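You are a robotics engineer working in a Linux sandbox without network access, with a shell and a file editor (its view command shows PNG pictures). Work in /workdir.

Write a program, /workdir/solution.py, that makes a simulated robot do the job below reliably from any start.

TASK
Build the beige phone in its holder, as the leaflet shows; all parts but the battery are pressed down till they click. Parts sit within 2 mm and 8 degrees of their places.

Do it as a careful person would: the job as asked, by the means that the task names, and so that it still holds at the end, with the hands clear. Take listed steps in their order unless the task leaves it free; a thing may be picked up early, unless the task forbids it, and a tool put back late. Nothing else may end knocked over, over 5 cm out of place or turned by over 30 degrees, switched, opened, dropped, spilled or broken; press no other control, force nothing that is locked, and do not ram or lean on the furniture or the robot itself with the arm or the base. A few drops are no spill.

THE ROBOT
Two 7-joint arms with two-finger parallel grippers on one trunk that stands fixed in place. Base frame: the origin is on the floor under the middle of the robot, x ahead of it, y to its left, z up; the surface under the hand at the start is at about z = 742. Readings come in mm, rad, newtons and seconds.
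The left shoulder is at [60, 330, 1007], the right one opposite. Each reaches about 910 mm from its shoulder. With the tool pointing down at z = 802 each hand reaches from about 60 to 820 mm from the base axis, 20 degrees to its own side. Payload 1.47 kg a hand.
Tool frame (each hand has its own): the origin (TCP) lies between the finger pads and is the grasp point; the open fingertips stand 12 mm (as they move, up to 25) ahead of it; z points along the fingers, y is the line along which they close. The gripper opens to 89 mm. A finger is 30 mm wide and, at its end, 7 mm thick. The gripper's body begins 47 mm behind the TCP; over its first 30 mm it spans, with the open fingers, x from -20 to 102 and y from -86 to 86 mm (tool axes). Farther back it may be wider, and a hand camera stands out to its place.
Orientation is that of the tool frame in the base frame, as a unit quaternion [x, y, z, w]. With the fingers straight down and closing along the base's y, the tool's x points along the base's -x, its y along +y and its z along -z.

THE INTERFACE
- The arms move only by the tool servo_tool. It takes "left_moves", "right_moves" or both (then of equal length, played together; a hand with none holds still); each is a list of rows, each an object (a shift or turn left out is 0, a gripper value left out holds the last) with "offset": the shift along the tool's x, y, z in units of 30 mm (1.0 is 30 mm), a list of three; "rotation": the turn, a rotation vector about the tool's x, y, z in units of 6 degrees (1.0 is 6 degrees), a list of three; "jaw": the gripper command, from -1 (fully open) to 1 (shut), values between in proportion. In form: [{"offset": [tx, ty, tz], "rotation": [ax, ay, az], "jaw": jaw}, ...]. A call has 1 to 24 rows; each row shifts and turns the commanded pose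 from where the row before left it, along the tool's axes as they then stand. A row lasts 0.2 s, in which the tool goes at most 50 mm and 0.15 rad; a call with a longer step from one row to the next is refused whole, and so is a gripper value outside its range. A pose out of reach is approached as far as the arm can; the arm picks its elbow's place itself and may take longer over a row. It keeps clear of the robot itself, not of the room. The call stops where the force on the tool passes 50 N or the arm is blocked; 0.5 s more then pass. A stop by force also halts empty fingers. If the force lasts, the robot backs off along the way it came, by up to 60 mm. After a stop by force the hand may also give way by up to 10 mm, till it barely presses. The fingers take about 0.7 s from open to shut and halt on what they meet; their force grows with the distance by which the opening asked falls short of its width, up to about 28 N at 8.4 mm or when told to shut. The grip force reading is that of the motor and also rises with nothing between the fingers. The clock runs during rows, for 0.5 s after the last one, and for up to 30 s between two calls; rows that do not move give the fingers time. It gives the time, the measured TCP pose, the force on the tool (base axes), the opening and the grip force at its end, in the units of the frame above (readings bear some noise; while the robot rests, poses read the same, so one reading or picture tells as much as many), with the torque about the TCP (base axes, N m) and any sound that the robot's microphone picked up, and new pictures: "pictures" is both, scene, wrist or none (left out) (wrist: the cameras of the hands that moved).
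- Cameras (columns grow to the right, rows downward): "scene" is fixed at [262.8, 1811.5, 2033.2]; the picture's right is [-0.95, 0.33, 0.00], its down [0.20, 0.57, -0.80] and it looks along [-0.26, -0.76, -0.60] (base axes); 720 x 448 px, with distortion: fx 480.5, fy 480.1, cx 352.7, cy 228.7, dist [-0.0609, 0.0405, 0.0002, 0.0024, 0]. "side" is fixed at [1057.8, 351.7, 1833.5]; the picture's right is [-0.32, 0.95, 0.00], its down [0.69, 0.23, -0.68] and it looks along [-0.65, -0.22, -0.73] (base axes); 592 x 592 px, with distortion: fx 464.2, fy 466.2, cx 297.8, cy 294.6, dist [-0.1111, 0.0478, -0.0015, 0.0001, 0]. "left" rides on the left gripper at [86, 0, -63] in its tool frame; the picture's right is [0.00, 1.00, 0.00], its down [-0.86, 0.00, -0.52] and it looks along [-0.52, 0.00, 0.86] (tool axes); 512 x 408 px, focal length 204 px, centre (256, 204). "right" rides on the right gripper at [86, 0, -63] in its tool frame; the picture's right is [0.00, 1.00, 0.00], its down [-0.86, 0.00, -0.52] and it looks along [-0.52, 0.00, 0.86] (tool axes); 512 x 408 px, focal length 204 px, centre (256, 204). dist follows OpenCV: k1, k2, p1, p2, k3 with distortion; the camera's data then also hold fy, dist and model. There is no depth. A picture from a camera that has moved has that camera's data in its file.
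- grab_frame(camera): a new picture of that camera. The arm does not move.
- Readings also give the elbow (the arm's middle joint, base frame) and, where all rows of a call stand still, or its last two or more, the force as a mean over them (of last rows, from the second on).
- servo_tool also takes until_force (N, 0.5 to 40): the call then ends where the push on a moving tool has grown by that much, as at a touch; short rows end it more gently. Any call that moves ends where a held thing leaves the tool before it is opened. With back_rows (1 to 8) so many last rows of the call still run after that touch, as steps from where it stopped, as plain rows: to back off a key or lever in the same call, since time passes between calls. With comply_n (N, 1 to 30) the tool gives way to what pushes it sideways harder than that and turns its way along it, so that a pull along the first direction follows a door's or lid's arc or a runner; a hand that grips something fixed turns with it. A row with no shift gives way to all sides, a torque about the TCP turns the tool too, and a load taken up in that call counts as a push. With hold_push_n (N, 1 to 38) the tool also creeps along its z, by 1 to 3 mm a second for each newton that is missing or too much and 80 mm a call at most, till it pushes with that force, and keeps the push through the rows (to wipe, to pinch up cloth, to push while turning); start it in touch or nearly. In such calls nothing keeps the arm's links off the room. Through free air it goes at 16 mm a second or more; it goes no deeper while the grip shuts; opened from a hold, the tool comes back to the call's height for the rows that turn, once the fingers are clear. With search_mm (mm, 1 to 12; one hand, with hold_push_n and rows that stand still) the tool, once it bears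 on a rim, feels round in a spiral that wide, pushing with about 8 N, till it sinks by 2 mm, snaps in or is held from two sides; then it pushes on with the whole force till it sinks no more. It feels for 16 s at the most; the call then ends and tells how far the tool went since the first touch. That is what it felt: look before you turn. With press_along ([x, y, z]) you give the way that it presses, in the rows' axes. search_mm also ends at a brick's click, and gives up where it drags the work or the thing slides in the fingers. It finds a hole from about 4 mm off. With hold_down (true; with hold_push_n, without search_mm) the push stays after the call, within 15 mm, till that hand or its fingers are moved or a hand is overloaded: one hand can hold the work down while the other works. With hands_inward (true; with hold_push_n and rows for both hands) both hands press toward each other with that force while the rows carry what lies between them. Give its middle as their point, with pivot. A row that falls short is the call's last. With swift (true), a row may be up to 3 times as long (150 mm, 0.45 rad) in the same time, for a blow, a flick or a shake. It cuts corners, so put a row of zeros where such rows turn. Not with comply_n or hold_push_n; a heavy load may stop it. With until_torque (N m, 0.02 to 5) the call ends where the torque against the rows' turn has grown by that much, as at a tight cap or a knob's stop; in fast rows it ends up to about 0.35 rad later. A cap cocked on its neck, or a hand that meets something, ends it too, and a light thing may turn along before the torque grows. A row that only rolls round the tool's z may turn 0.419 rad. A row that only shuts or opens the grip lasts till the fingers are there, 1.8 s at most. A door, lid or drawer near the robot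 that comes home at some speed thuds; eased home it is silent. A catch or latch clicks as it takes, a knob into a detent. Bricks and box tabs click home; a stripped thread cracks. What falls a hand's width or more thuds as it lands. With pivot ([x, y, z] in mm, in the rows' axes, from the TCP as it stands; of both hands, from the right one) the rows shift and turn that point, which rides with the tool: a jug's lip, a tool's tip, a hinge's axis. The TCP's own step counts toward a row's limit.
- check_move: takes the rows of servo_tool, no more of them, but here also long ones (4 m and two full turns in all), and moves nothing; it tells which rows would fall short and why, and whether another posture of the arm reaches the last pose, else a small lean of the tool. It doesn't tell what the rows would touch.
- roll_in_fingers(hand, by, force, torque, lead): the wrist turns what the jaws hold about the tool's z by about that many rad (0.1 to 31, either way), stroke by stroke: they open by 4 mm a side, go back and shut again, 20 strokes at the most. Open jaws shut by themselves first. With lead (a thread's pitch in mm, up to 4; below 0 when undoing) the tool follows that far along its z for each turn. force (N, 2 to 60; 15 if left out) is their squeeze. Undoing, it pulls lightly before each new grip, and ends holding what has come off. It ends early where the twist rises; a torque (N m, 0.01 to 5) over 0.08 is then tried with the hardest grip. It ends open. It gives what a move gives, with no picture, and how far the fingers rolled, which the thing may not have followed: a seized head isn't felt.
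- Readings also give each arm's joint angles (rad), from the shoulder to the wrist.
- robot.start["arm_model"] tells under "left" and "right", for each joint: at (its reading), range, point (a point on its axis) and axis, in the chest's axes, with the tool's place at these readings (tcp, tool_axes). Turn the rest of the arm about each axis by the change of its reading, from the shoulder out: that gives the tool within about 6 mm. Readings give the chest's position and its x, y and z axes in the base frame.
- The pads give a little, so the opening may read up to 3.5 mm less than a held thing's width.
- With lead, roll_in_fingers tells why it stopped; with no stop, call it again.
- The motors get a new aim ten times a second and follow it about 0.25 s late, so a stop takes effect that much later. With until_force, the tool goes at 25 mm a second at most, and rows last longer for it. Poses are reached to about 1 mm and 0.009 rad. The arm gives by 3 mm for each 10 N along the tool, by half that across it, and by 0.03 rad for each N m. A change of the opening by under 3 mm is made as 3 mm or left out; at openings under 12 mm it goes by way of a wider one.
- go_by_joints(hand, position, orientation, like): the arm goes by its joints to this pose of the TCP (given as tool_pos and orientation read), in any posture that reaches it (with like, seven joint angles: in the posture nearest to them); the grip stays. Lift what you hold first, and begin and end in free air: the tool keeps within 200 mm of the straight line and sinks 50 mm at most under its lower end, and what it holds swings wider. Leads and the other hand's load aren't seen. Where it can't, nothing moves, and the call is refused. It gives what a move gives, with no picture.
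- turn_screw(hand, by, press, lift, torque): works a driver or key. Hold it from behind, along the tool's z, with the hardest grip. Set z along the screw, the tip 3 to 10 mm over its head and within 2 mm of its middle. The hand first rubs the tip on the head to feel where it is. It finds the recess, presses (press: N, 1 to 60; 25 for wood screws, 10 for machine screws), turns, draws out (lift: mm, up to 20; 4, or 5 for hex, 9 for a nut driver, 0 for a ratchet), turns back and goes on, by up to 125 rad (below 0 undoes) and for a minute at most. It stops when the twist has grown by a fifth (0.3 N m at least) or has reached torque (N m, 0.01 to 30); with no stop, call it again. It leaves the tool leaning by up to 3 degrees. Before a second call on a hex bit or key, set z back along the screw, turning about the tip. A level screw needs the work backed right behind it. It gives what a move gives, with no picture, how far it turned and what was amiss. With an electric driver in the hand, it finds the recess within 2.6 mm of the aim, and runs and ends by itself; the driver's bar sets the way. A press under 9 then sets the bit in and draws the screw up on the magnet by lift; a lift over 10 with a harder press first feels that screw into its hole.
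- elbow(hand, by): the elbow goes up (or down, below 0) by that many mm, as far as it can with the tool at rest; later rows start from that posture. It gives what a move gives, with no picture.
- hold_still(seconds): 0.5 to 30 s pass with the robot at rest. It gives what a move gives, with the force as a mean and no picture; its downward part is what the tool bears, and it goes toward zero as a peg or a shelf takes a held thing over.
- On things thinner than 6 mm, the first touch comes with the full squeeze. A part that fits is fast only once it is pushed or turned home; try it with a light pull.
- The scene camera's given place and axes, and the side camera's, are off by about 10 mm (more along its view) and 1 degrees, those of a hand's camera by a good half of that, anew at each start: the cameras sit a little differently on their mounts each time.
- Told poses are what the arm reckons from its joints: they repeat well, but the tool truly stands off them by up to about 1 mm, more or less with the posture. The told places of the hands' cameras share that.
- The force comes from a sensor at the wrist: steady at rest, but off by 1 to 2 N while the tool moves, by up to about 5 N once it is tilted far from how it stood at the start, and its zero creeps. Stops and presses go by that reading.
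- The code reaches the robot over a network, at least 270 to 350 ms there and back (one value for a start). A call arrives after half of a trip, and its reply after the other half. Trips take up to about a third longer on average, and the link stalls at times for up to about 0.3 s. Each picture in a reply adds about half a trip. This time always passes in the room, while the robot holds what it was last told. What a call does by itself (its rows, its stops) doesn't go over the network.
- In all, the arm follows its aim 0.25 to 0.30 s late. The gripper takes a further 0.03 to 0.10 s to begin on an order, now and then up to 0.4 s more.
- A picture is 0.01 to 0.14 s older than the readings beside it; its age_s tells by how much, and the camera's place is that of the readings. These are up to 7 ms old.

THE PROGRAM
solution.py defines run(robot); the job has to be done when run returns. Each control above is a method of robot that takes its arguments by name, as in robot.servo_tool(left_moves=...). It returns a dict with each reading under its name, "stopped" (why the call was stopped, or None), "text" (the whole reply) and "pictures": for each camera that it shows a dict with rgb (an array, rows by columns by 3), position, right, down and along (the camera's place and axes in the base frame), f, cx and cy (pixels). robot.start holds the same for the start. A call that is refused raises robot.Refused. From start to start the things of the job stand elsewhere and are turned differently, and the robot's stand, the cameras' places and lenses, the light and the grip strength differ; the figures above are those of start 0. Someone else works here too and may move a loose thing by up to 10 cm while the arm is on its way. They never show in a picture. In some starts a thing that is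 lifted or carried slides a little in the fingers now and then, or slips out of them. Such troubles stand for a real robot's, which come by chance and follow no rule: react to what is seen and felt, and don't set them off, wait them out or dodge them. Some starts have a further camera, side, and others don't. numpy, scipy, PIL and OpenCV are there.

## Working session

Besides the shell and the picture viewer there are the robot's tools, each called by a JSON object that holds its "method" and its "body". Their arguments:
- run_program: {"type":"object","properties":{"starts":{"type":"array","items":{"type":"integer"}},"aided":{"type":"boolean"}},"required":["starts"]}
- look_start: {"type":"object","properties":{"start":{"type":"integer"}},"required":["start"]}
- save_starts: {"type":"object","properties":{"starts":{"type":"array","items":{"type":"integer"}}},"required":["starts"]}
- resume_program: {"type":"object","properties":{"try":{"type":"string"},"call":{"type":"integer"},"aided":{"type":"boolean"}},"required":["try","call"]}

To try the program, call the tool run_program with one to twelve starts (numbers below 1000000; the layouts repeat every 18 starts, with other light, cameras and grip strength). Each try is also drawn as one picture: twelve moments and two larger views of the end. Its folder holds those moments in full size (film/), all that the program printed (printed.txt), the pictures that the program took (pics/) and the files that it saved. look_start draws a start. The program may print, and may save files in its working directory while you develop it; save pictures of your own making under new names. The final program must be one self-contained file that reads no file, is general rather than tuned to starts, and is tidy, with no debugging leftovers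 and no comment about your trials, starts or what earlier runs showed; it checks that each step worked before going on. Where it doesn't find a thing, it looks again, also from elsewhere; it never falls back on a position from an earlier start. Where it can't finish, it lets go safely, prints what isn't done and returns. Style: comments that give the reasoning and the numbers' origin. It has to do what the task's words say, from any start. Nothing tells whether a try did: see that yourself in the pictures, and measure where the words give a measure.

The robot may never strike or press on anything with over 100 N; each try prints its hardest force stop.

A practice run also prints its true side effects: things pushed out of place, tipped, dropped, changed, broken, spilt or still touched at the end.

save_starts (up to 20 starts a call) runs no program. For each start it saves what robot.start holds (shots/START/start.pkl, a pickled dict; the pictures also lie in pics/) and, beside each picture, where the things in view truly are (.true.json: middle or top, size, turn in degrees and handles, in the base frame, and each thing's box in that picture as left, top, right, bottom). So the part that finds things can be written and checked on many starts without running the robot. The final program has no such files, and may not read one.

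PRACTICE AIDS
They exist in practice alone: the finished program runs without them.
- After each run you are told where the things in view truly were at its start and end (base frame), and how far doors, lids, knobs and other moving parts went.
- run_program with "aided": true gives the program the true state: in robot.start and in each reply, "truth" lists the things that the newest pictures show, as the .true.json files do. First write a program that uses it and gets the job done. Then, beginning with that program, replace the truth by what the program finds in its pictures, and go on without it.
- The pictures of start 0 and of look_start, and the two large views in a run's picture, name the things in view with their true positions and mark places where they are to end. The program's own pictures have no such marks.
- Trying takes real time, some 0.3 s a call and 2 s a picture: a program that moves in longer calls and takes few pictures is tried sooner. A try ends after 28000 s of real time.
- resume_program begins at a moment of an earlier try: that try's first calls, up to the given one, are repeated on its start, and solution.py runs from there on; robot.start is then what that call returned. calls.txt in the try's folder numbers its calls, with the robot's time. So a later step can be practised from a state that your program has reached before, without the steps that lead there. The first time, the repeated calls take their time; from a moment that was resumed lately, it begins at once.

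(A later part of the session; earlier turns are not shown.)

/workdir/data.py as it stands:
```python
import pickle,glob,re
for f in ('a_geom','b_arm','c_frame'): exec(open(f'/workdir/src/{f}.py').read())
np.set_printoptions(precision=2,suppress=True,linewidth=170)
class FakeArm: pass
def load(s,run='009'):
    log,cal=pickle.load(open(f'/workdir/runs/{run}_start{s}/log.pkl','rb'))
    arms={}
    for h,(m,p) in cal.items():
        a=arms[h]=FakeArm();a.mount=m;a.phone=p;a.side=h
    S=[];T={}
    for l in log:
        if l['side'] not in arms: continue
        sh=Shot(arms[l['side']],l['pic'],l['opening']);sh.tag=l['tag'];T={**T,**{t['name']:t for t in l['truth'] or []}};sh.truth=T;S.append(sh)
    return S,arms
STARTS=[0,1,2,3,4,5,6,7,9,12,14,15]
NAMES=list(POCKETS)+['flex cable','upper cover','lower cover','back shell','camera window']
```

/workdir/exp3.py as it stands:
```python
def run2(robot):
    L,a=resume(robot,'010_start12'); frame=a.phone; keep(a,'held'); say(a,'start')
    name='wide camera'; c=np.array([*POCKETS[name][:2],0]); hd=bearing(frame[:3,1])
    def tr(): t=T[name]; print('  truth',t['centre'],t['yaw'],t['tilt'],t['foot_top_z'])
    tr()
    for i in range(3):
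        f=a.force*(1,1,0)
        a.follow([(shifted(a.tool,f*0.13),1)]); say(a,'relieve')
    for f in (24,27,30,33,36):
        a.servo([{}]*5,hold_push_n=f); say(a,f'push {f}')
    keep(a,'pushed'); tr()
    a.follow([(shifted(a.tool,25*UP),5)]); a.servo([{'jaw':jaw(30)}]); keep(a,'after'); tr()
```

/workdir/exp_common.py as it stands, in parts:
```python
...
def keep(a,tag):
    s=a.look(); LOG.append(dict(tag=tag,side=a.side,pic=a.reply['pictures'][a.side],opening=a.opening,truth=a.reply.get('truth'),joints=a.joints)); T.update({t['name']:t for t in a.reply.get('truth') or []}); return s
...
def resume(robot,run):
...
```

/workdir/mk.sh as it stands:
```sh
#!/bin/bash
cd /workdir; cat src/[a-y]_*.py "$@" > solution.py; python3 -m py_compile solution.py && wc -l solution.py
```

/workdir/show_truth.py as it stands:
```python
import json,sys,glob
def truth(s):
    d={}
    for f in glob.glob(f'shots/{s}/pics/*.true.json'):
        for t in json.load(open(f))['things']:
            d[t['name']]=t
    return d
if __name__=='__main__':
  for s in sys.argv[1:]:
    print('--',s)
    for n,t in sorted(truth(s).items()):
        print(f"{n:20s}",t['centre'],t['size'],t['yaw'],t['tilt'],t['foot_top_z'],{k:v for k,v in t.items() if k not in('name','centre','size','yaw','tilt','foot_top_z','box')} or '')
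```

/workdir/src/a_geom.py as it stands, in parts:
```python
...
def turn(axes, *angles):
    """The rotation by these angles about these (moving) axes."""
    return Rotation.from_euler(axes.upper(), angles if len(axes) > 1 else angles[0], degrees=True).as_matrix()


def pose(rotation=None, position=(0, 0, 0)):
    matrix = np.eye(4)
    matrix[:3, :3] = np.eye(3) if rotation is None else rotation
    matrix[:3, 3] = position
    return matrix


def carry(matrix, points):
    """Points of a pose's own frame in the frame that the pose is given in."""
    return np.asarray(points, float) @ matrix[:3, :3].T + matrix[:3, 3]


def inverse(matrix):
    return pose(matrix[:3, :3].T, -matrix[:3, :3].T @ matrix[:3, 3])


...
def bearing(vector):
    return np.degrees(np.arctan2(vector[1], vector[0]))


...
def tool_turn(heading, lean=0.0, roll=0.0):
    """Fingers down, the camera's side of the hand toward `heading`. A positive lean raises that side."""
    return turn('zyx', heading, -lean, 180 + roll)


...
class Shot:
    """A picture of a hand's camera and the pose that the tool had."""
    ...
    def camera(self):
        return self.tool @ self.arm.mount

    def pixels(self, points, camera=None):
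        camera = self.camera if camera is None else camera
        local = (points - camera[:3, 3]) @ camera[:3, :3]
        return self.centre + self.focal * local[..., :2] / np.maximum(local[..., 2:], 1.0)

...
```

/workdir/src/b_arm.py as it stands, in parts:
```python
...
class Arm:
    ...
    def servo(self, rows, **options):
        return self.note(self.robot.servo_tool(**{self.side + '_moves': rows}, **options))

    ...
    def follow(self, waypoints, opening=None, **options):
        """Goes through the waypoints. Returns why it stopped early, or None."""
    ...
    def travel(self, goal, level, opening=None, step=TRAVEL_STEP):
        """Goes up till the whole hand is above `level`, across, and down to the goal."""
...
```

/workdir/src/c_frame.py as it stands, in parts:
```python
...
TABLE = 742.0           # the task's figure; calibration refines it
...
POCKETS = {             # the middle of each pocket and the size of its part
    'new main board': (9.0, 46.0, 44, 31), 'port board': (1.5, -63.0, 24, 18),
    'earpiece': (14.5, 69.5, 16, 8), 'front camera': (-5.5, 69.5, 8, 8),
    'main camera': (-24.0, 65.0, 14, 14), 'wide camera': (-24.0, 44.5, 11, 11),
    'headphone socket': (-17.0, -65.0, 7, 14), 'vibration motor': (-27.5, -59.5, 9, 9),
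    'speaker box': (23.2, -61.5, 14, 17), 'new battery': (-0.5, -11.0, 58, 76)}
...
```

{"method": "resume_program", "body": {"try": "012_start12", "call": 155, "aided": true}}

```text
start 12: the program ran to its end; ended at 262 s after 1 calls; force stops 0; side effects: pb wide is still touched; picture: runs/013_start12/film.png
truly, at the start (base frame, mm): new battery middle [666.0, 119.0, 752.0], turned -96.0 degrees; new main board middle [599.0, -204.0, 749.0], turned -97.0 degrees; port board middle [636.0, -70.0, 744.0], turned -80.0 degrees; earpiece middle [586.0, -135.0, 745.0], turned -83.0 degrees; front camera middle [454.0, 42.0, 745.0], turned -90.0 degrees; main camera middle [417.0, 107.0, 749.0], turned 75.0 degrees; wide camera middle [489.0, -71.0, 745.0], turned -68.0 degrees; headphone socket middle [460.0, -105.0, 752.0], turned -90.0 degrees; vibration motor middle [393.0, -76.0, 744.0], turned -155.0 degrees; speaker box middle [418.0, -3.0, 745.0], turned -102.0 degrees; flex cable middle [522.0, 119.0, 747.0], turned -118.0 degrees; upper cover middle [401.0, 269.0, 745.0], turned -121.0 degrees; lower cover middle [419.0, 140.0, 747.0], turned -68.0 degrees; back shell middle [601.0, 215.0, 751.0], turned -90.0 degrees; camera window middle [429.0, 41.0, 751.0], turned -102.0 degrees; charger board middle [465.0, 360.0, 757.0], turned -90.0 degrees
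truly, at the end (base frame, mm): new battery middle [666.0, 119.0, 752.0], turned -96.0 degrees; new main board middle [599.0, -204.0, 749.0], turned -97.0 degrees; port board middle [532.0, 20.0, 769.0], turned -92.0 degrees; earpiece middle [586.0, -135.0, 745.0], turned -83.0 degrees; front camera middle [454.0, 42.0, 745.0], turned -90.0 degrees; main camera middle [417.0, 107.0, 749.0], turned 75.0 degrees; headphone socket middle [460.0, -105.0, 752.0], turned -90.0 degrees; speaker box middle [418.0, -3.0, 745.0], turned -102.0 degrees; flex cable middle [522.0, 119.0, 747.0], turned -118.0 degrees; upper cover middle [401.0, 269.0, 745.0], turned -121.0 degrees; lower cover middle [419.0, 140.0, 747.0], turned -68.0 degrees; back shell middle [601.0, 215.0, 751.0], turned -90.0 degrees; camera window middle [429.0, 41.0, 751.0], turned -102.0 degrees; leaflet middle [863.0, 3.0, 873.0], turned -95.0 degrees; case sleeve middle [655.0, 350.0, 785.0], turned -90.0 degrees; charger board middle [465.0, 360.0, 757.0], turned -90.0 degrees
```

```bash
cd /workdir && tail -n +2 $(ls -d runs/013*)/out.txt | cut -c1-250
```

```text
start tip [-25.84  43.89   5.53] ang [89.69  0.07  0.29] F [ 5.  -9.3 23.8] w 0.0 t 261.8  
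Traceback (most recent call last):
  File "solution.py", line 428, in run
    try: run2(robot)
         ~~~~^^^^^^^
  File "solution.py", line 473, in run2
    tr()
    ~~^^
  File "solution.py", line 472, in tr
    def tr(): t=T[name]; print('  truth',t['centre'],t['yaw'],t['tilt'],t['foot_top_z'])
                ~^^^^^^
KeyError: 'wide camera'
```

```bash
cd /workdir && sed -i 's/def tr(): t=T\[name\]; print/def tr(): t=T.get(name); t and print/' exp3.py && ./mk.sh exp_common.py exp3.py
```

```text
480 solution.py
```

{"method": "resume_program", "body": {"try": "012_start12", "call": 155, "aided": true}}

```text
start 12: the program ran to its end; ended at 280 s after 13 calls; force stops 0; side effects: none; picture: runs/014_start12/film.png
truly, at the start (base frame, mm): new battery middle [666.0, 119.0, 752.0], turned -96.0 degrees; new main board middle [599.0, -204.0, 749.0], turned -97.0 degrees; port board middle [636.0, -70.0, 744.0], turned -80.0 degrees; earpiece middle [586.0, -135.0, 745.0], turned -83.0 degrees; front camera middle [454.0, 42.0, 745.0], turned -90.0 degrees; main camera middle [417.0, 107.0, 749.0], turned 75.0 degrees; wide camera middle [489.0, -71.0, 745.0], turned -68.0 degrees; headphone socket middle [460.0, -105.0, 752.0], turned -90.0 degrees; vibration motor middle [393.0, -76.0, 744.0], turned -155.0 degrees; speaker box middle [418.0, -3.0, 745.0], turned -102.0 degrees; flex cable middle [522.0, 119.0, 747.0], turned -118.0 degrees; upper cover middle [401.0, 269.0, 745.0], turned -121.0 degrees; lower cover middle [419.0, 140.0, 747.0], turned -68.0 degrees; back shell middle [601.0, 215.0, 751.0], turned -90.0 degrees; camera window middle [429.0, 41.0, 751.0], turned -102.0 degrees; charger board middle [465.0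, 360.0, 757.0], turned -90.0 degrees
truly, at the end (base frame, mm): new battery middle [666.0, 119.0, 752.0], turned -96.0 degrees; new main board middle [599.0, -204.0, 749.0], turned -97.0 degrees; port board middle [532.0, 20.0, 769.0], turned -92.0 degrees; earpiece middle [586.0, -135.0, 745.0], turned -83.0 degrees; front camera middle [454.0, 42.0, 745.0], turned -90.0 degrees; main camera middle [417.0, 107.0, 749.0], turned 75.0 degrees; wide camera middle [629.0, 33.0, 769.0], turned -90.0 degrees; headphone socket middle [460.0, -105.0, 752.0], turned -90.0 degrees; speaker box middle [418.0, -3.0, 745.0], turned -102.0 degrees; flex cable middle [522.0, 119.0, 747.0], turned -118.0 degrees; upper cover middle [401.0, 269.0, 745.0], turned -121.0 degrees; lower cover middle [419.0, 140.0, 747.0], turned -68.0 degrees; back shell middle [601.0, 215.0, 751.0], turned -90.0 degrees; camera window middle [429.0, 41.0, 751.0], turned -102.0 degrees; leaflet middle [863.0, 3.0, 873.0], turned -95.0 degrees; charger board middle [465.0, 360.0, 757.0], turned -90.0 degrees
```

```bash
cd /workdir && tail -n +2 $(ls -d runs/014*)/out.txt | cut -c1-250
```

```text
start tip [-25.57  44.04   5.48] ang [89.69  0.1   0.31] F [ 5.  -9.3 23.8] w 0.0 t 261.8  
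relieve tip [-25.49  44.15   5.48] ang [89.76  0.34  0.34] F [ 3.1 -6.5 22.7] w 0.0 t 263.1  
relieve tip [-25.53  44.15   5.48] ang [89.76  0.57  0.46] F [ 1.5 -4.  21.8] w 0.0 t 264.1  
   HEARD snap 265.1
relieve tip [-25.53  43.7    4.58] ang [89.76  0.46  0.46] F [ 1.8 -4.2 20.8] w 0.0 t 265.1  {'heard': 'snap'}
push 24 tip [-25.68  43.85   4.48] ang [89.76  0.57  0.57] F [ 2.4 -5.5 25.1] w 0.0 t 266.9  
push 27 tip [-25.88  44.05   4.48] ang [89.76  0.57  0.57] F [ 3.3 -7.2 27.8] w 0.0 t 268.8  
push 30 tip [-25.98  44.15   4.48] ang [89.76  0.57  0.57] F [ 3.2 -6.4 30.2] w 0.0 t 270.6  
push 33 tip [-26.08  44.15   4.38] ang [89.76  0.57  0.57] F [ 3.9 -7.9 33. ] w 0.0 t 272.4  
push 36 tip [-25.93  44.59   4.18] ang [89.76  0.69  0.46] F [ 4.6 -9.1 35.9] w 0.0 t 274.2  
  truth [629.0, 33.0, 769.0] -90.0 0 [765.0, 772.0]
```

```bash
cd /workdir
cat > exp2.py <<'E'
def run2(robot):
    L,a=resume(robot,'010_start12'); frame=a.phone; keep(a,'held')
    name='wide camera'; c=np.array([*POCKETS[name][:2],0]); hd=bearing(frame[:3,1])
    flat=pose(tool_turn(hd),carry(frame,c+(0,0,25.2+2.0)))
    hold=inverse(pose(frame[:3,:3],carry(frame,c)))@flat
    def at(dx,dy,dz,yaw=0): return frame@pose(turn('z',yaw),c+(dx,dy,dz))@hold
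    def foot():
        p=inverse(frame)@a.tool@inverse(hold); return ' '.join(f'{v:5.1f}' for v in [*(p[:3,3]-c),bearing(p[:3,0])])+' F'+' '.join(f'{v:5.1f}' for v in a.force@frame[:3,:3])
    a.travel(at(0,0,4),TABLE+40)
    for dx,dy,yaw in ((1.3,0,0),(2,0,0),(2.7,0,0),(-2,0,0),(-2.7,0,0),(0,1.7,0),(0,-2.4,0),(1,1.4,0),(0,0,4),(0,0,9)):
        a.follow([(at(dx,dy,4.5,yaw),3)]); print(dx,dy,yaw,'\n  ',foot())
        for d in (2,1,1,1,1):
            a.servo([{'offset':[0,0,d/30]},{}]); print('  ',foot())
        a.servo([{'offset':[0,0,-6/30]}])
E
./mk.sh exp_common.py exp2.py
```

```text
482 solution.py
```

{"method": "resume_program", "body": {"try": "010_start12", "call": 64, "aided": true}}

```text
start 12: the program ran to its end; ended at 212 s after 72 calls; force stops 0; side effects: pb wide is still touched; picture: runs/015_start12/film.png
truly, at the start (base frame, mm): new battery middle [666.0, 119.0, 752.0], turned -96.0 degrees; new main board middle [599.0, -204.0, 749.0], turned -97.0 degrees; port board middle [636.0, -70.0, 744.0], turned -80.0 degrees; earpiece middle [586.0, -135.0, 745.0], turned -83.0 degrees; front camera middle [454.0, 42.0, 745.0], turned -90.0 degrees; main camera middle [417.0, 107.0, 749.0], turned 75.0 degrees; wide camera middle [489.0, -71.0, 745.0], turned -68.0 degrees; headphone socket middle [460.0, -105.0, 752.0], turned -90.0 degrees; vibration motor middle [393.0, -76.0, 744.0], turned -155.0 degrees; speaker box middle [418.0, -3.0, 745.0], turned -102.0 degrees; flex cable middle [522.0, 119.0, 747.0], turned -118.0 degrees; upper cover middle [401.0, 269.0, 745.0], turned -121.0 degrees; lower cover middle [419.0, 140.0, 747.0], turned -68.0 degrees; back shell middle [601.0, 215.0, 751.0],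 turned -90.0 degrees; camera window middle [429.0, 41.0, 751.0], turned -102.0 degrees; charger board middle [465.0, 360.0, 757.0], turned -90.0 degrees
truly, at the end (base frame, mm): new battery middle [666.0, 119.0, 752.0], turned -96.0 degrees; new main board middle [599.0, -204.0, 749.0], turned -97.0 degrees; port board middle [532.0, 20.0, 769.0], turned -92.0 degrees; earpiece middle [586.0, -135.0, 745.0], turned -83.0 degrees; front camera middle [454.0, 42.0, 745.0], turned -90.0 degrees; main camera middle [417.0, 107.0, 749.0], turned 75.0 degrees; wide camera middle [629.0, 33.0, 775.0], turned -81.0 degrees; speaker box middle [418.0, -3.0, 745.0], turned -102.0 degrees; flex cable middle [522.0, 119.0, 747.0], turned -118.0 degrees; upper cover middle [401.0, 269.0, 745.0], turned -121.0 degrees; lower cover middle [419.0, 140.0, 747.0], turned -68.0 degrees; back shell middle [601.0, 215.0, 751.0], turned -90.0 degrees; camera window middle [429.0, 41.0, 751.0], turned -102.0 degrees; leaflet middle [863.0, 3.0, 873.0], turned -95.0 degrees; charger board middle [465.0, 360.0, 757.0], turned -90.0 degrees; case sleeve middle [655.0, 350.0, 785.0], turned -90.0 degrees
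```

```bash
cd /workdir && tail -n +2 $(ls -d runs/015*)/out.txt | cut -c1-250
```

```text
1.3 0 0 
     1.8  -0.1   4.8  -0.1 F  0.1   0.3   0.0
     1.9  -0.3   2.6  -0.1 F -0.1   0.2   0.2
     0.4  -0.2   1.8  -0.0 F -2.1   1.3   0.2
     0.7  -0.5   1.0  -0.0 F -2.5   0.9   0.4
     0.4  -0.2  -0.1  -0.1 F -2.5   0.8   0.6
     0.4  -0.2  -0.2  -0.0 F -2.5   0.4   1.9
2 0 0 
     2.8  -1.0   3.4  -0.2 F  0.1   0.1   0.0
     2.6  -1.1   1.1  -0.2 F  0.0   0.1   0.1
     2.7  -1.0   0.4  -0.2 F  0.2   0.2   0.1
     2.7  -0.8   0.2  -0.2 F  0.2   0.2   1.2
     2.7  -0.8   0.2  -0.2 F  0.3  -0.0   2.7
     2.6  -0.8   0.2  -0.2 F  0.6  -0.8   4.0
2.7 0 0 
     3.1   0.1   4.6   0.1 F  0.2   0.4  -0.6
     2.3  -0.6   2.8   0.1 F  0.2   0.1  -0.1
     2.6  -0.3   1.7   0.1 F  0.0   0.1  -0.3
     2.7  -0.4   0.6   0.1 F  0.0   0.1  -0.1
     2.6  -0.3   0.2   0.1 F -0.2   0.2   1.2
     2.6  -0.3   0.2   0.1 F -0.2  -0.3   2.4
-2 0 0 
    -2.6   0.4   4.5   0.1 F  0.0   0.3   0.0
    -2.6   0.6   2.3   0.1 F -0.2   0.2  -0.1
    -2.5   0.6   1.5   0.1 F  0.0   0.2   0.0
    -2.4   0.5   0.3   0.1 F  0.0   0.1   0.1
    -2.4   0.7   0.1   0.1 F -0.1   0.4   1.7
    -2.4   0.7   0.1   0.1 F  0.4  -0.8   4.1
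-2.7 0 0 
    -2.4   1.1   5.7   0.1 F  0.0   0.1   0.1
    -2.2   0.9   3.0   0.1 F  0.0   0.0   0.2
    -2.2   1.2   2.2   0.1 F -0.2  -0.1   0.2
    -2.1   1.0   1.0   0.1 F  0.1  -0.0   0.2
    -2.1   1.1   0.3   0.1 F  0.0   0.0   0.4
    -2.1   1.1   0.3   0.1 F  0.3  -0.4   2.4
0 1.7 0 
     0.0   2.5   4.7  -0.0 F  0.0   0.2   0.1
    -0.4   2.3   2.7  -0.0 F  0.0   0.0   0.0
    -0.2   2.4   1.8  -0.0 F  0.1   0.4   0.0
    -0.2   2.3   0.8  -0.0 F  0.0   0.0   0.2
    -0.2   2.5   0.4  -0.0 F -0.2   0.3   1.0
    -0.2   2.4   0.4  -0.0 F  0.2  -0.2   2.5
0 -2.4 0 
     0.1  -2.2   5.3  -0.0 F -0.1   0.3   0.1
    -0.2  -2.2   3.3  -0.0 F  0.0   0.3   0.1
    -0.2  -2.4   2.0  -0.0 F  0.1   0.1   0.2
    -0.2  -2.4   1.3  -0.0 F  0.1  -0.1   0.1
    -0.0  -2.3   0.1  -0.0 F  0.0   0.2   0.1
    -0.1  -2.1   0.1  -0.0 F  0.1   0.3   2.2
1 1.4 0 
     0.7   1.3   4.4  -0.0 F -0.1   0.1   0.0
     1.0   1.4   2.4  -0.0 F -0.1   0.2   0.1
     0.2   0.6   1.1  -0.0 F -1.2  -1.9  -0.3
     0.1   0.7   0.5  -0.0 F -1.2  -2.5   0.4
     0.1   0.6   0.3  -0.0 F -1.2  -2.5   0.4
     0.2   0.4  -0.2  -0.0 F -1.8  -1.3   1.5
0 0 4 
     0.9   0.0   3.9   3.7 F -0.1   0.4   0.0
     0.2  -0.2   1.8   3.7 F -0.3   0.3   0.3
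     0.4   0.2   0.9   3.7 F -0.2   0.2   0.3
     0.2   0.0  -0.1   3.7 F  0.0   0.3   0.3
     0.1   0.3  -0.2   3.7 F -0.3   0.3   1.9
     0.1   0.3  -0.3   3.7 F  0.2  -0.4   4.1
0 0 9 
    -0.2   0.2   5.0   9.2 F -0.1   0.2   0.0
    -0.3   0.6   2.8   9.2 F -0.2   0.4   0.2
    -0.5   0.4   1.9   9.2 F -0.2   0.4   0.2
    -0.3   0.3   0.9   9.2 F -0.2   0.1  -0.2
    -0.2   0.3   0.1   9.2 F -0.2   0.3   0.6
    -0.2   0.3   0.1   9.2 F -0.0  -0.2   2.2
```

```bash
cd /workdir
cat > t2.py <<'E'
from data import *
Z=turn('z',-4.9); c=np.array([777.5,9.4,748.4]); up=Z@[0.5,0,0.866]; side=Z@[0,1,0]; n=Z@[-0.866,0,0.5]
log,cal=pickle.load(open('runs/010_start12/log.pkl','rb'))
S9,arms=load(12)
S=[]
for l in log:
    if l['tag'].startswith('leaf'):
        sh=Shot(arms[l['side']],l['pic'],l['opening']); sh.tag=l['tag']; S.append(sh)
def rect(sh,s0,y0,h=42,w=36,k=10,dn=0):
    s,y=np.meshgrid(np.arange(s0+h,s0-h,-1/k),np.arange(y0+w,y0-w,-1/k),indexing='ij')
    return cv2.remap(sh.rgb,sh.pixels(c+s[...,None]*up+y[...,None]*side+dn*n).astype(np.float32),None,cv2.INTER_CUBIC)
if __name__=='__main__':
  print([s.tag for s in S])
  W=np.hstack([rect(S[i],45,y) for i,y in ((11,150),(15,50),(7,-150))])
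  cv2.imwrite('v/a.png',np.clip(W[...,::-1]*1.5,0,255).astype(np.uint8))
E
python3 t2.py
```

```text
['leaf 50 -50', 'leaf 38 -40', 'leaf 26 -60', 'leaf 26 -45', 'leaf 50 -150', 'leaf 38 -140', 'leaf 26 -160', 'leaf 26 -145', 'leaf 50 150', 'leaf 38 160', 'leaf 26 140', 'leaf 26 155', 'leaf 50 50', 'leaf 38 60', 'leaf 26 40', 'leaf 26 55']
```

View /workdir/v/a.png

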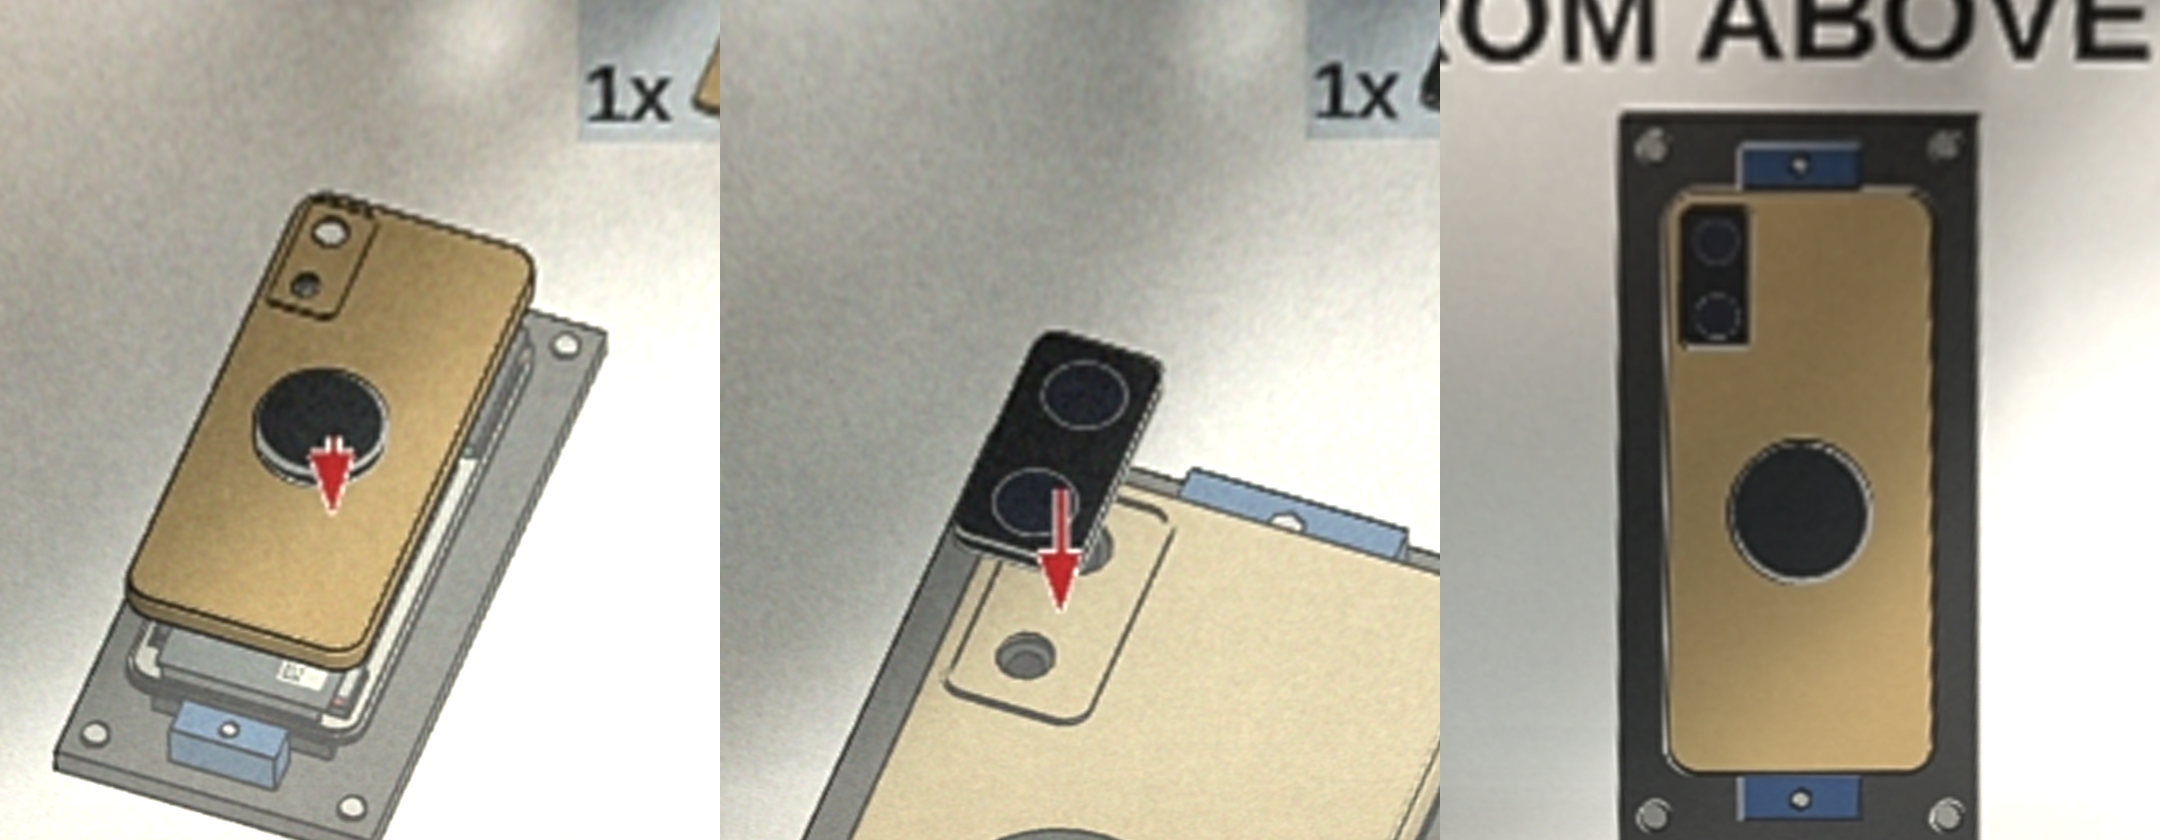

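```bash
cd /workdir && cat > t4.py <<'E'
from data import *
D={s:load(s) for s in STARTS}
def rect(sh,P,hx,hy,k):
    x,y=np.meshgrid(np.arange(-hx,hx,1/k)+.5/k,np.arange(hy,-hy,-1/k)-.5/k)
    Q=carry(P,np.stack([x,y,0*x],-1)); px=sh.pixels(Q).astype(np.float32)
    return cv2.remap(sh.rgb,px,None,cv2.INTER_CUBIC)
def views(name,k,pad=4,n=8,dz=0):
    out=[]
    for s,(S,arms) in D.items():
        for sh in S:
            t=sh.truth.get(name)
            if sh.tag==name and t and t['tilt']<7:
                P=pose(turn('z',t['yaw']),[*t['centre'][:2],t['foot_top_z'][1]+dz])
                im=rect(sh,P,t['size'][0]/2+pad,t['size'][1]/2+pad,k); d=carry(inverse(P),sh.camera[:3,3])
                g=cv2.cvtColor(sh.rgb,cv2.COLOR_RGB2GRAY).astype(np.float32)
                out.append((np.linalg.norm(d),s,im,d))
    out.sort(key=lambda o:o[0])
    return out[:n]
if __name__=='__main__':
  rows=[]
  for name in ['earpiece','front camera','main camera','wide camera','headphone socket','vibration motor','speaker box']:
    ims=[]
    for _,s,im,d in views(name,8,n=40)[::2][:10]:
        c=np.zeros((200,192,3),np.uint8); c[:im.shape[0],:im.shape[1]]=np.clip(255*(im/255.)**.75*1.1,0,255); cv2.putText(c,f'{s} {d[0]:.0f},{d[1]:.0f}',(2,12),0,.4,(255,255,0)); ims.append(c)
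    while len(ims)<10: ims.append(ims[0]*0)
    rows.append(np.hstack(ims)[:max(im.shape[0],130)])
  cv2.imwrite('v/a.png',np.vstack(rows)[...,::-1])
E
python3 t4.py
```

```text
(no output)
```

View /workdir/v/a.png

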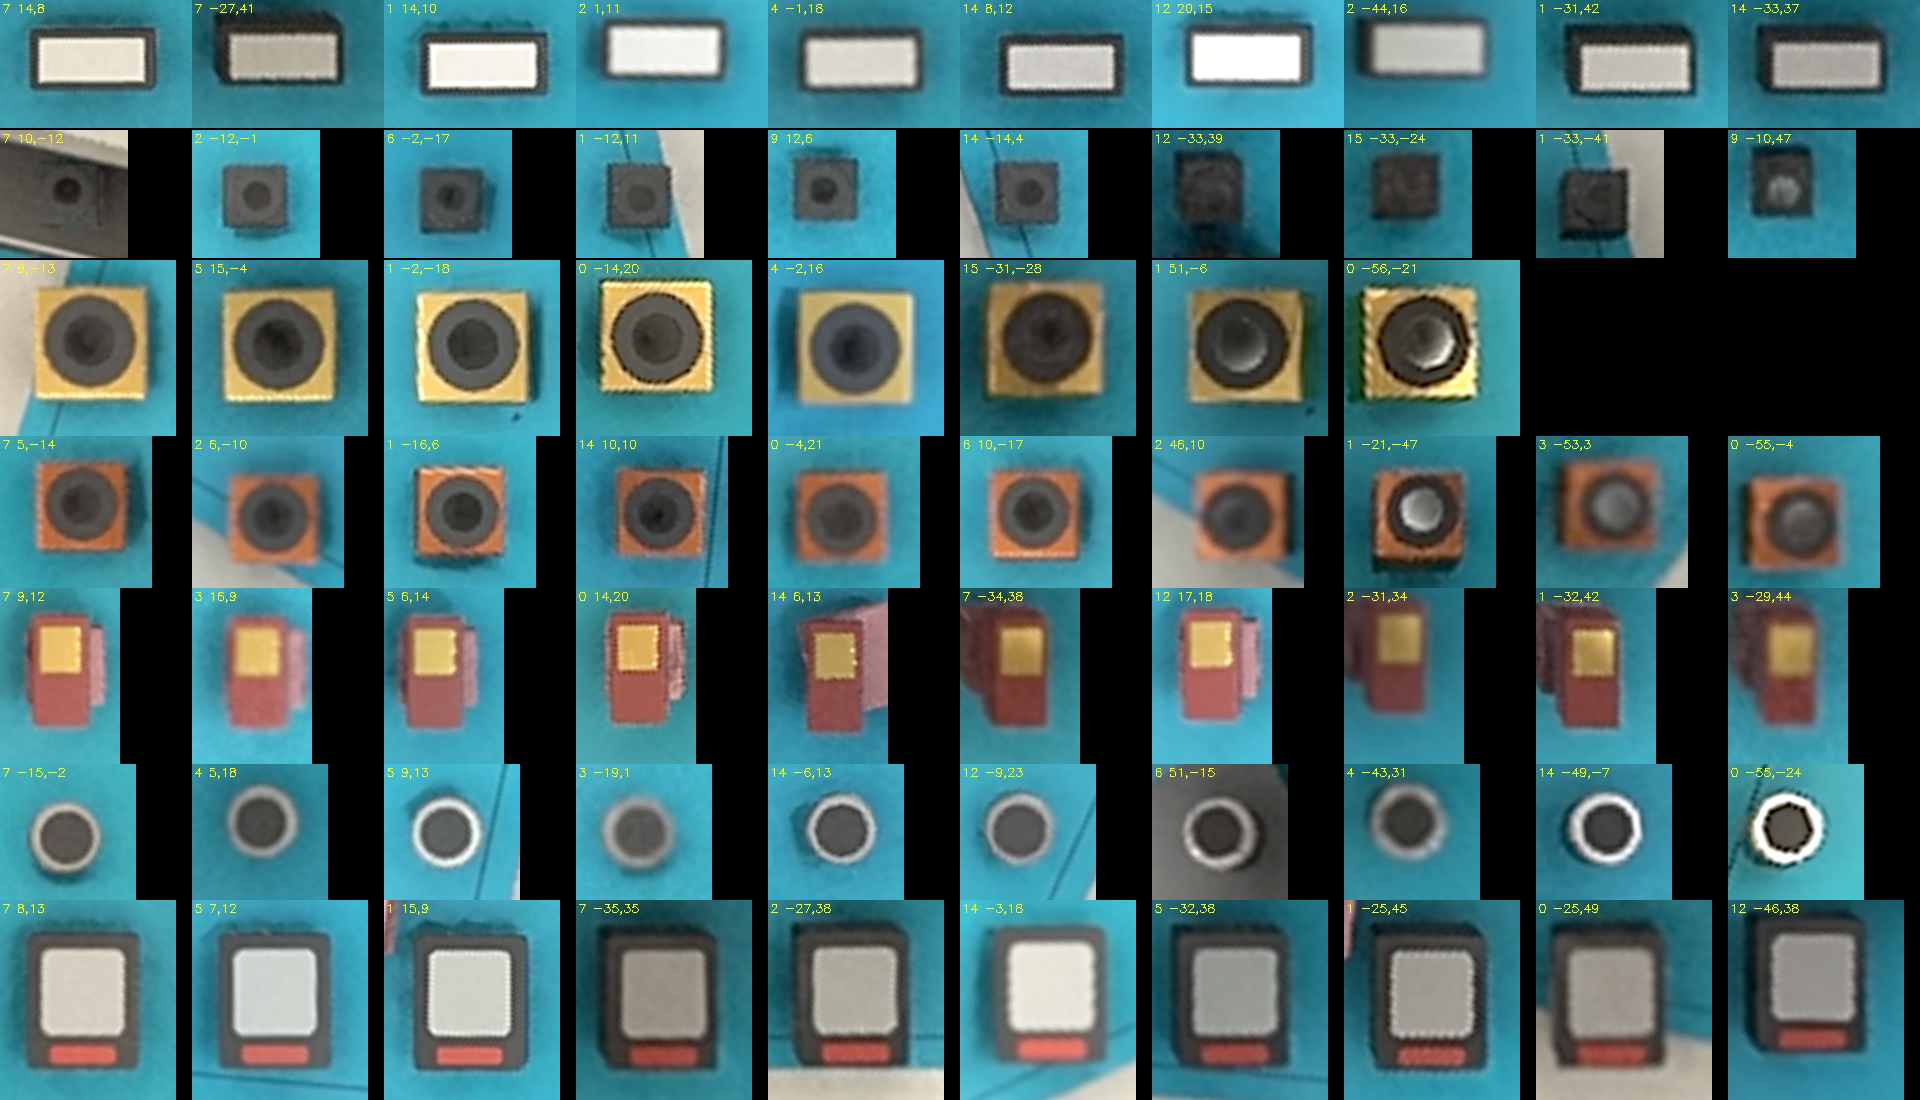

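```bash
cd /workdir && cat > t5.py <<'E'
from t4 import *
def row(name,k,n,dz=0,rot=False,step=2,pad=3):
    ims=[]
    for _,s,im,d in views(name,k,pad=pad,n=40,dz=dz)[::step][:n]:
        c=np.clip(255*(im/255.)**.75*1.1,0,255).astype(np.uint8); c=np.ascontiguousarray(np.rot90(c,-1)) if rot else c; cv2.putText(c,f'{s} {d[0]:.0f},{d[1]:.0f}',(2,12),0,.4,(255,255,0)); ims.append(c)
    r=np.hstack(ims)[:,:2000]; return np.pad(r,((0,0),(0,2000-r.shape[1]),(0,0)))
if __name__=='__main__':
  cv2.imwrite('v/a.png',np.vstack([row('port board',8,8,-1),row('new main board',8,5,-1),row('camera window',8,5,0,True),row('lower cover',6,5),row('upper cover',6,6),row('flex cable',6,3,0,True,3)])[...,::-1])
E
python3 t5.py
```

```text
(no output)
```

View /workdir/v/a.png

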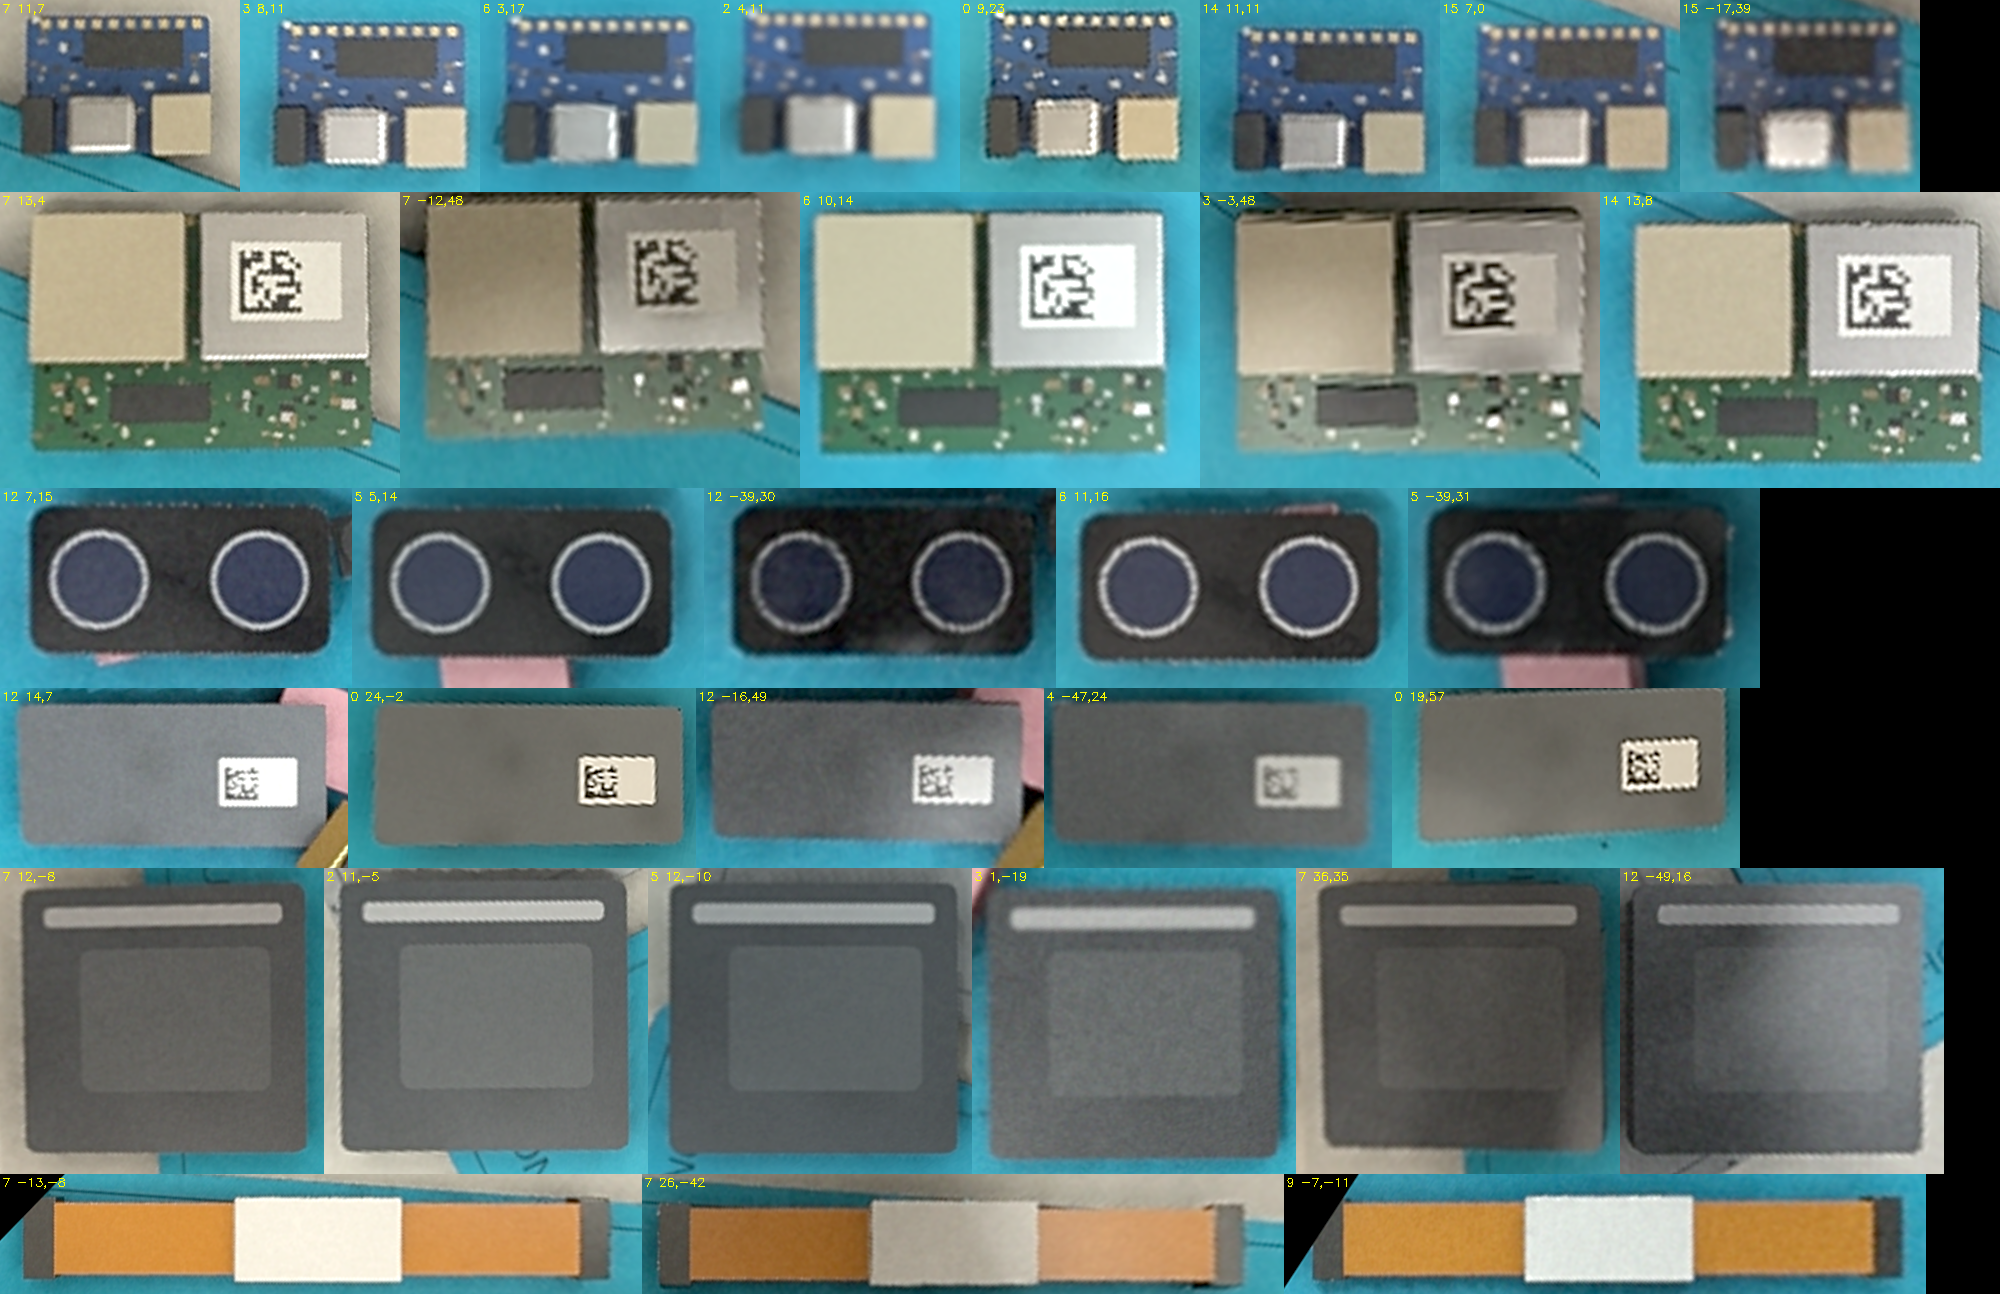

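```bash
cd /workdir && cat > t6.py <<'E'
from t5 import *
cv2.imwrite('v/a.png',np.vstack([row('new battery',5,6,0,step=3),row('back shell',4,3,-10,True,3,6)])[...,::-1])
E
python3 t6.py; python3 - <<'E'
import sys; sys.path.insert(0,'/workdir')
import os; os.chdir('/workdir')
from show_truth import truth
from data import NAMES
import numpy as np
print(' '*17,' '.join(f'{s:6d}' for s in range(18)))
for n in NAMES:
    print(f'{n:17s}',' '.join((lambda t:f"{t['tilt']:3d}/{t['foot_top_z'][0]-742:2.0f}" if t else '     ?')(truth(s).get(n)) for s in range(18)))
E
```

```text
                       0      1      2      3      4      5      6      7      8      9     10     11     12     13     14     15     16     17
new main board      0/ 0  13/ 0  18/ 0   0/ 0  11/ 0   0/ 0   0/ 0   5/-2   0/ 0   0/ 0   0/ 0   0/ 0  19/ 0   0/ 0   0/ 0   0/ 0  15/ 0   0/ 0
port board          0/ 0   0/ 0   0/ 0   0/ 0   0/ 0   0/ 7   0/ 0   6/-2   0/ 0   0/ 0   0/ 0   0/ 0   0/ 0   0/ 0   0/ 0   0/ 0   0/ 0   0/ 0
earpiece            0/ 0      ?   0/ 0   0/ 0   0/ 0  90/ 0   0/ 0   0/ 0   0/ 0   0/ 0   0/ 0   0/ 0   0/ 0   0/ 0   0/ 0   0/ 0   0/ 0      ?
front camera        0/ 0      ?   0/ 0      ?   0/ 0      ?   0/ 0      ?      ?   0/ 0      ?   0/ 0   0/ 0   0/ 0      ?      ?   0/ 0      ?
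main camera         0/ 0   0/ 0   0/ 0  54/ 0   0/ 0   0/ 0 180/-2   0/ 0   0/ 0   0/ 0   0/ 0   0/ 0  42/ 0   0/ 0  32/ 0   0/ 0   0/ 0   0/ 0
wide camera         0/ 0   0/ 0   0/ 0   0/ 0   0/ 0      ?   0/ 0      ?   0/ 0      ?   0/ 0   0/ 0   0/ 0   0/ 0   0/ 0   0/ 0   0/ 0   0/ 0
headphone socket    0/ 7   0/ 7   0/ 7   0/ 7   0/ 7   0/ 7   0/ 7   0/ 7   0/ 7   0/ 7   0/ 7   0/ 7   0/ 7   0/ 7   0/ 7   0/ 7   0/ 7   0/ 7
vibration motor        ?      ?      ?      ?   0/ 0   0/ 0      ?      ?      ?      ?      ?      ?   0/ 0   0/ 0   0/ 0  27/-3   0/ 0      ?
speaker box         0/ 0   0/ 0   0/ 0   0/ 0   0/ 0   0/ 0  27/-1   0/ 0   0/ 0  33/ 0   0/ 0   0/ 0   0/ 0   0/ 0   0/ 0   0/ 0   0/ 0  35/ 0
new battery         0/ 7   0/ 7   0/ 7   0/ 7   0/ 7   0/ 7   0/ 7   0/ 7   0/ 7   0/ 7   0/ 7   0/ 7   0/ 7   0/ 7   0/ 7   0/ 7   0/ 7   0/ 7
flex cable          0/ 0   0/ 0   0/ 0  25/-2   1/-2   8/ 0   0/ 0   0/ 0   0/ 0   0/ 0   0/ 3   7/ 0   5/ 0   0/ 0   4/ 0   0/ 0   0/ 0   0/ 0
upper cover         3/-2   0/ 0   0/ 0   0/ 0   3/-2   0/ 0   0/ 0   3/-2   0/ 0   0/ 0   0/ 0   0/ 0   0/ 0   2/ 0   0/ 0   3/ 0   3/ 0   0/ 0
lower cover         6/-1  10/-4  10/-4  10/-4   4/ 0  10/-4   0/ 2   8/ 0  10/-4   4/ 0  10/-4  10/-4   5/ 0   5/-4  10/-4  10/-4   9/ 0  10/-4
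back shell          0/ 0   0/ 0   0/ 0   0/ 0   0/ 0   0/ 0   0/ 0   0/ 0   0/ 0   0/ 0   0/ 0   0/ 0   0/ 0   0/ 0   0/ 0   0/ 0   0/ 0   0/ 0
camera window      43/ 0   0/ 7  26/ 0  19/ 0   0/ 7   0/ 7   0/ 7  24/ 0  13/ 0  12/ 0  23/-1   0/ 7   0/ 7   0/ 7  28/ 0  24/ 0  27/-1  39/ 0
```

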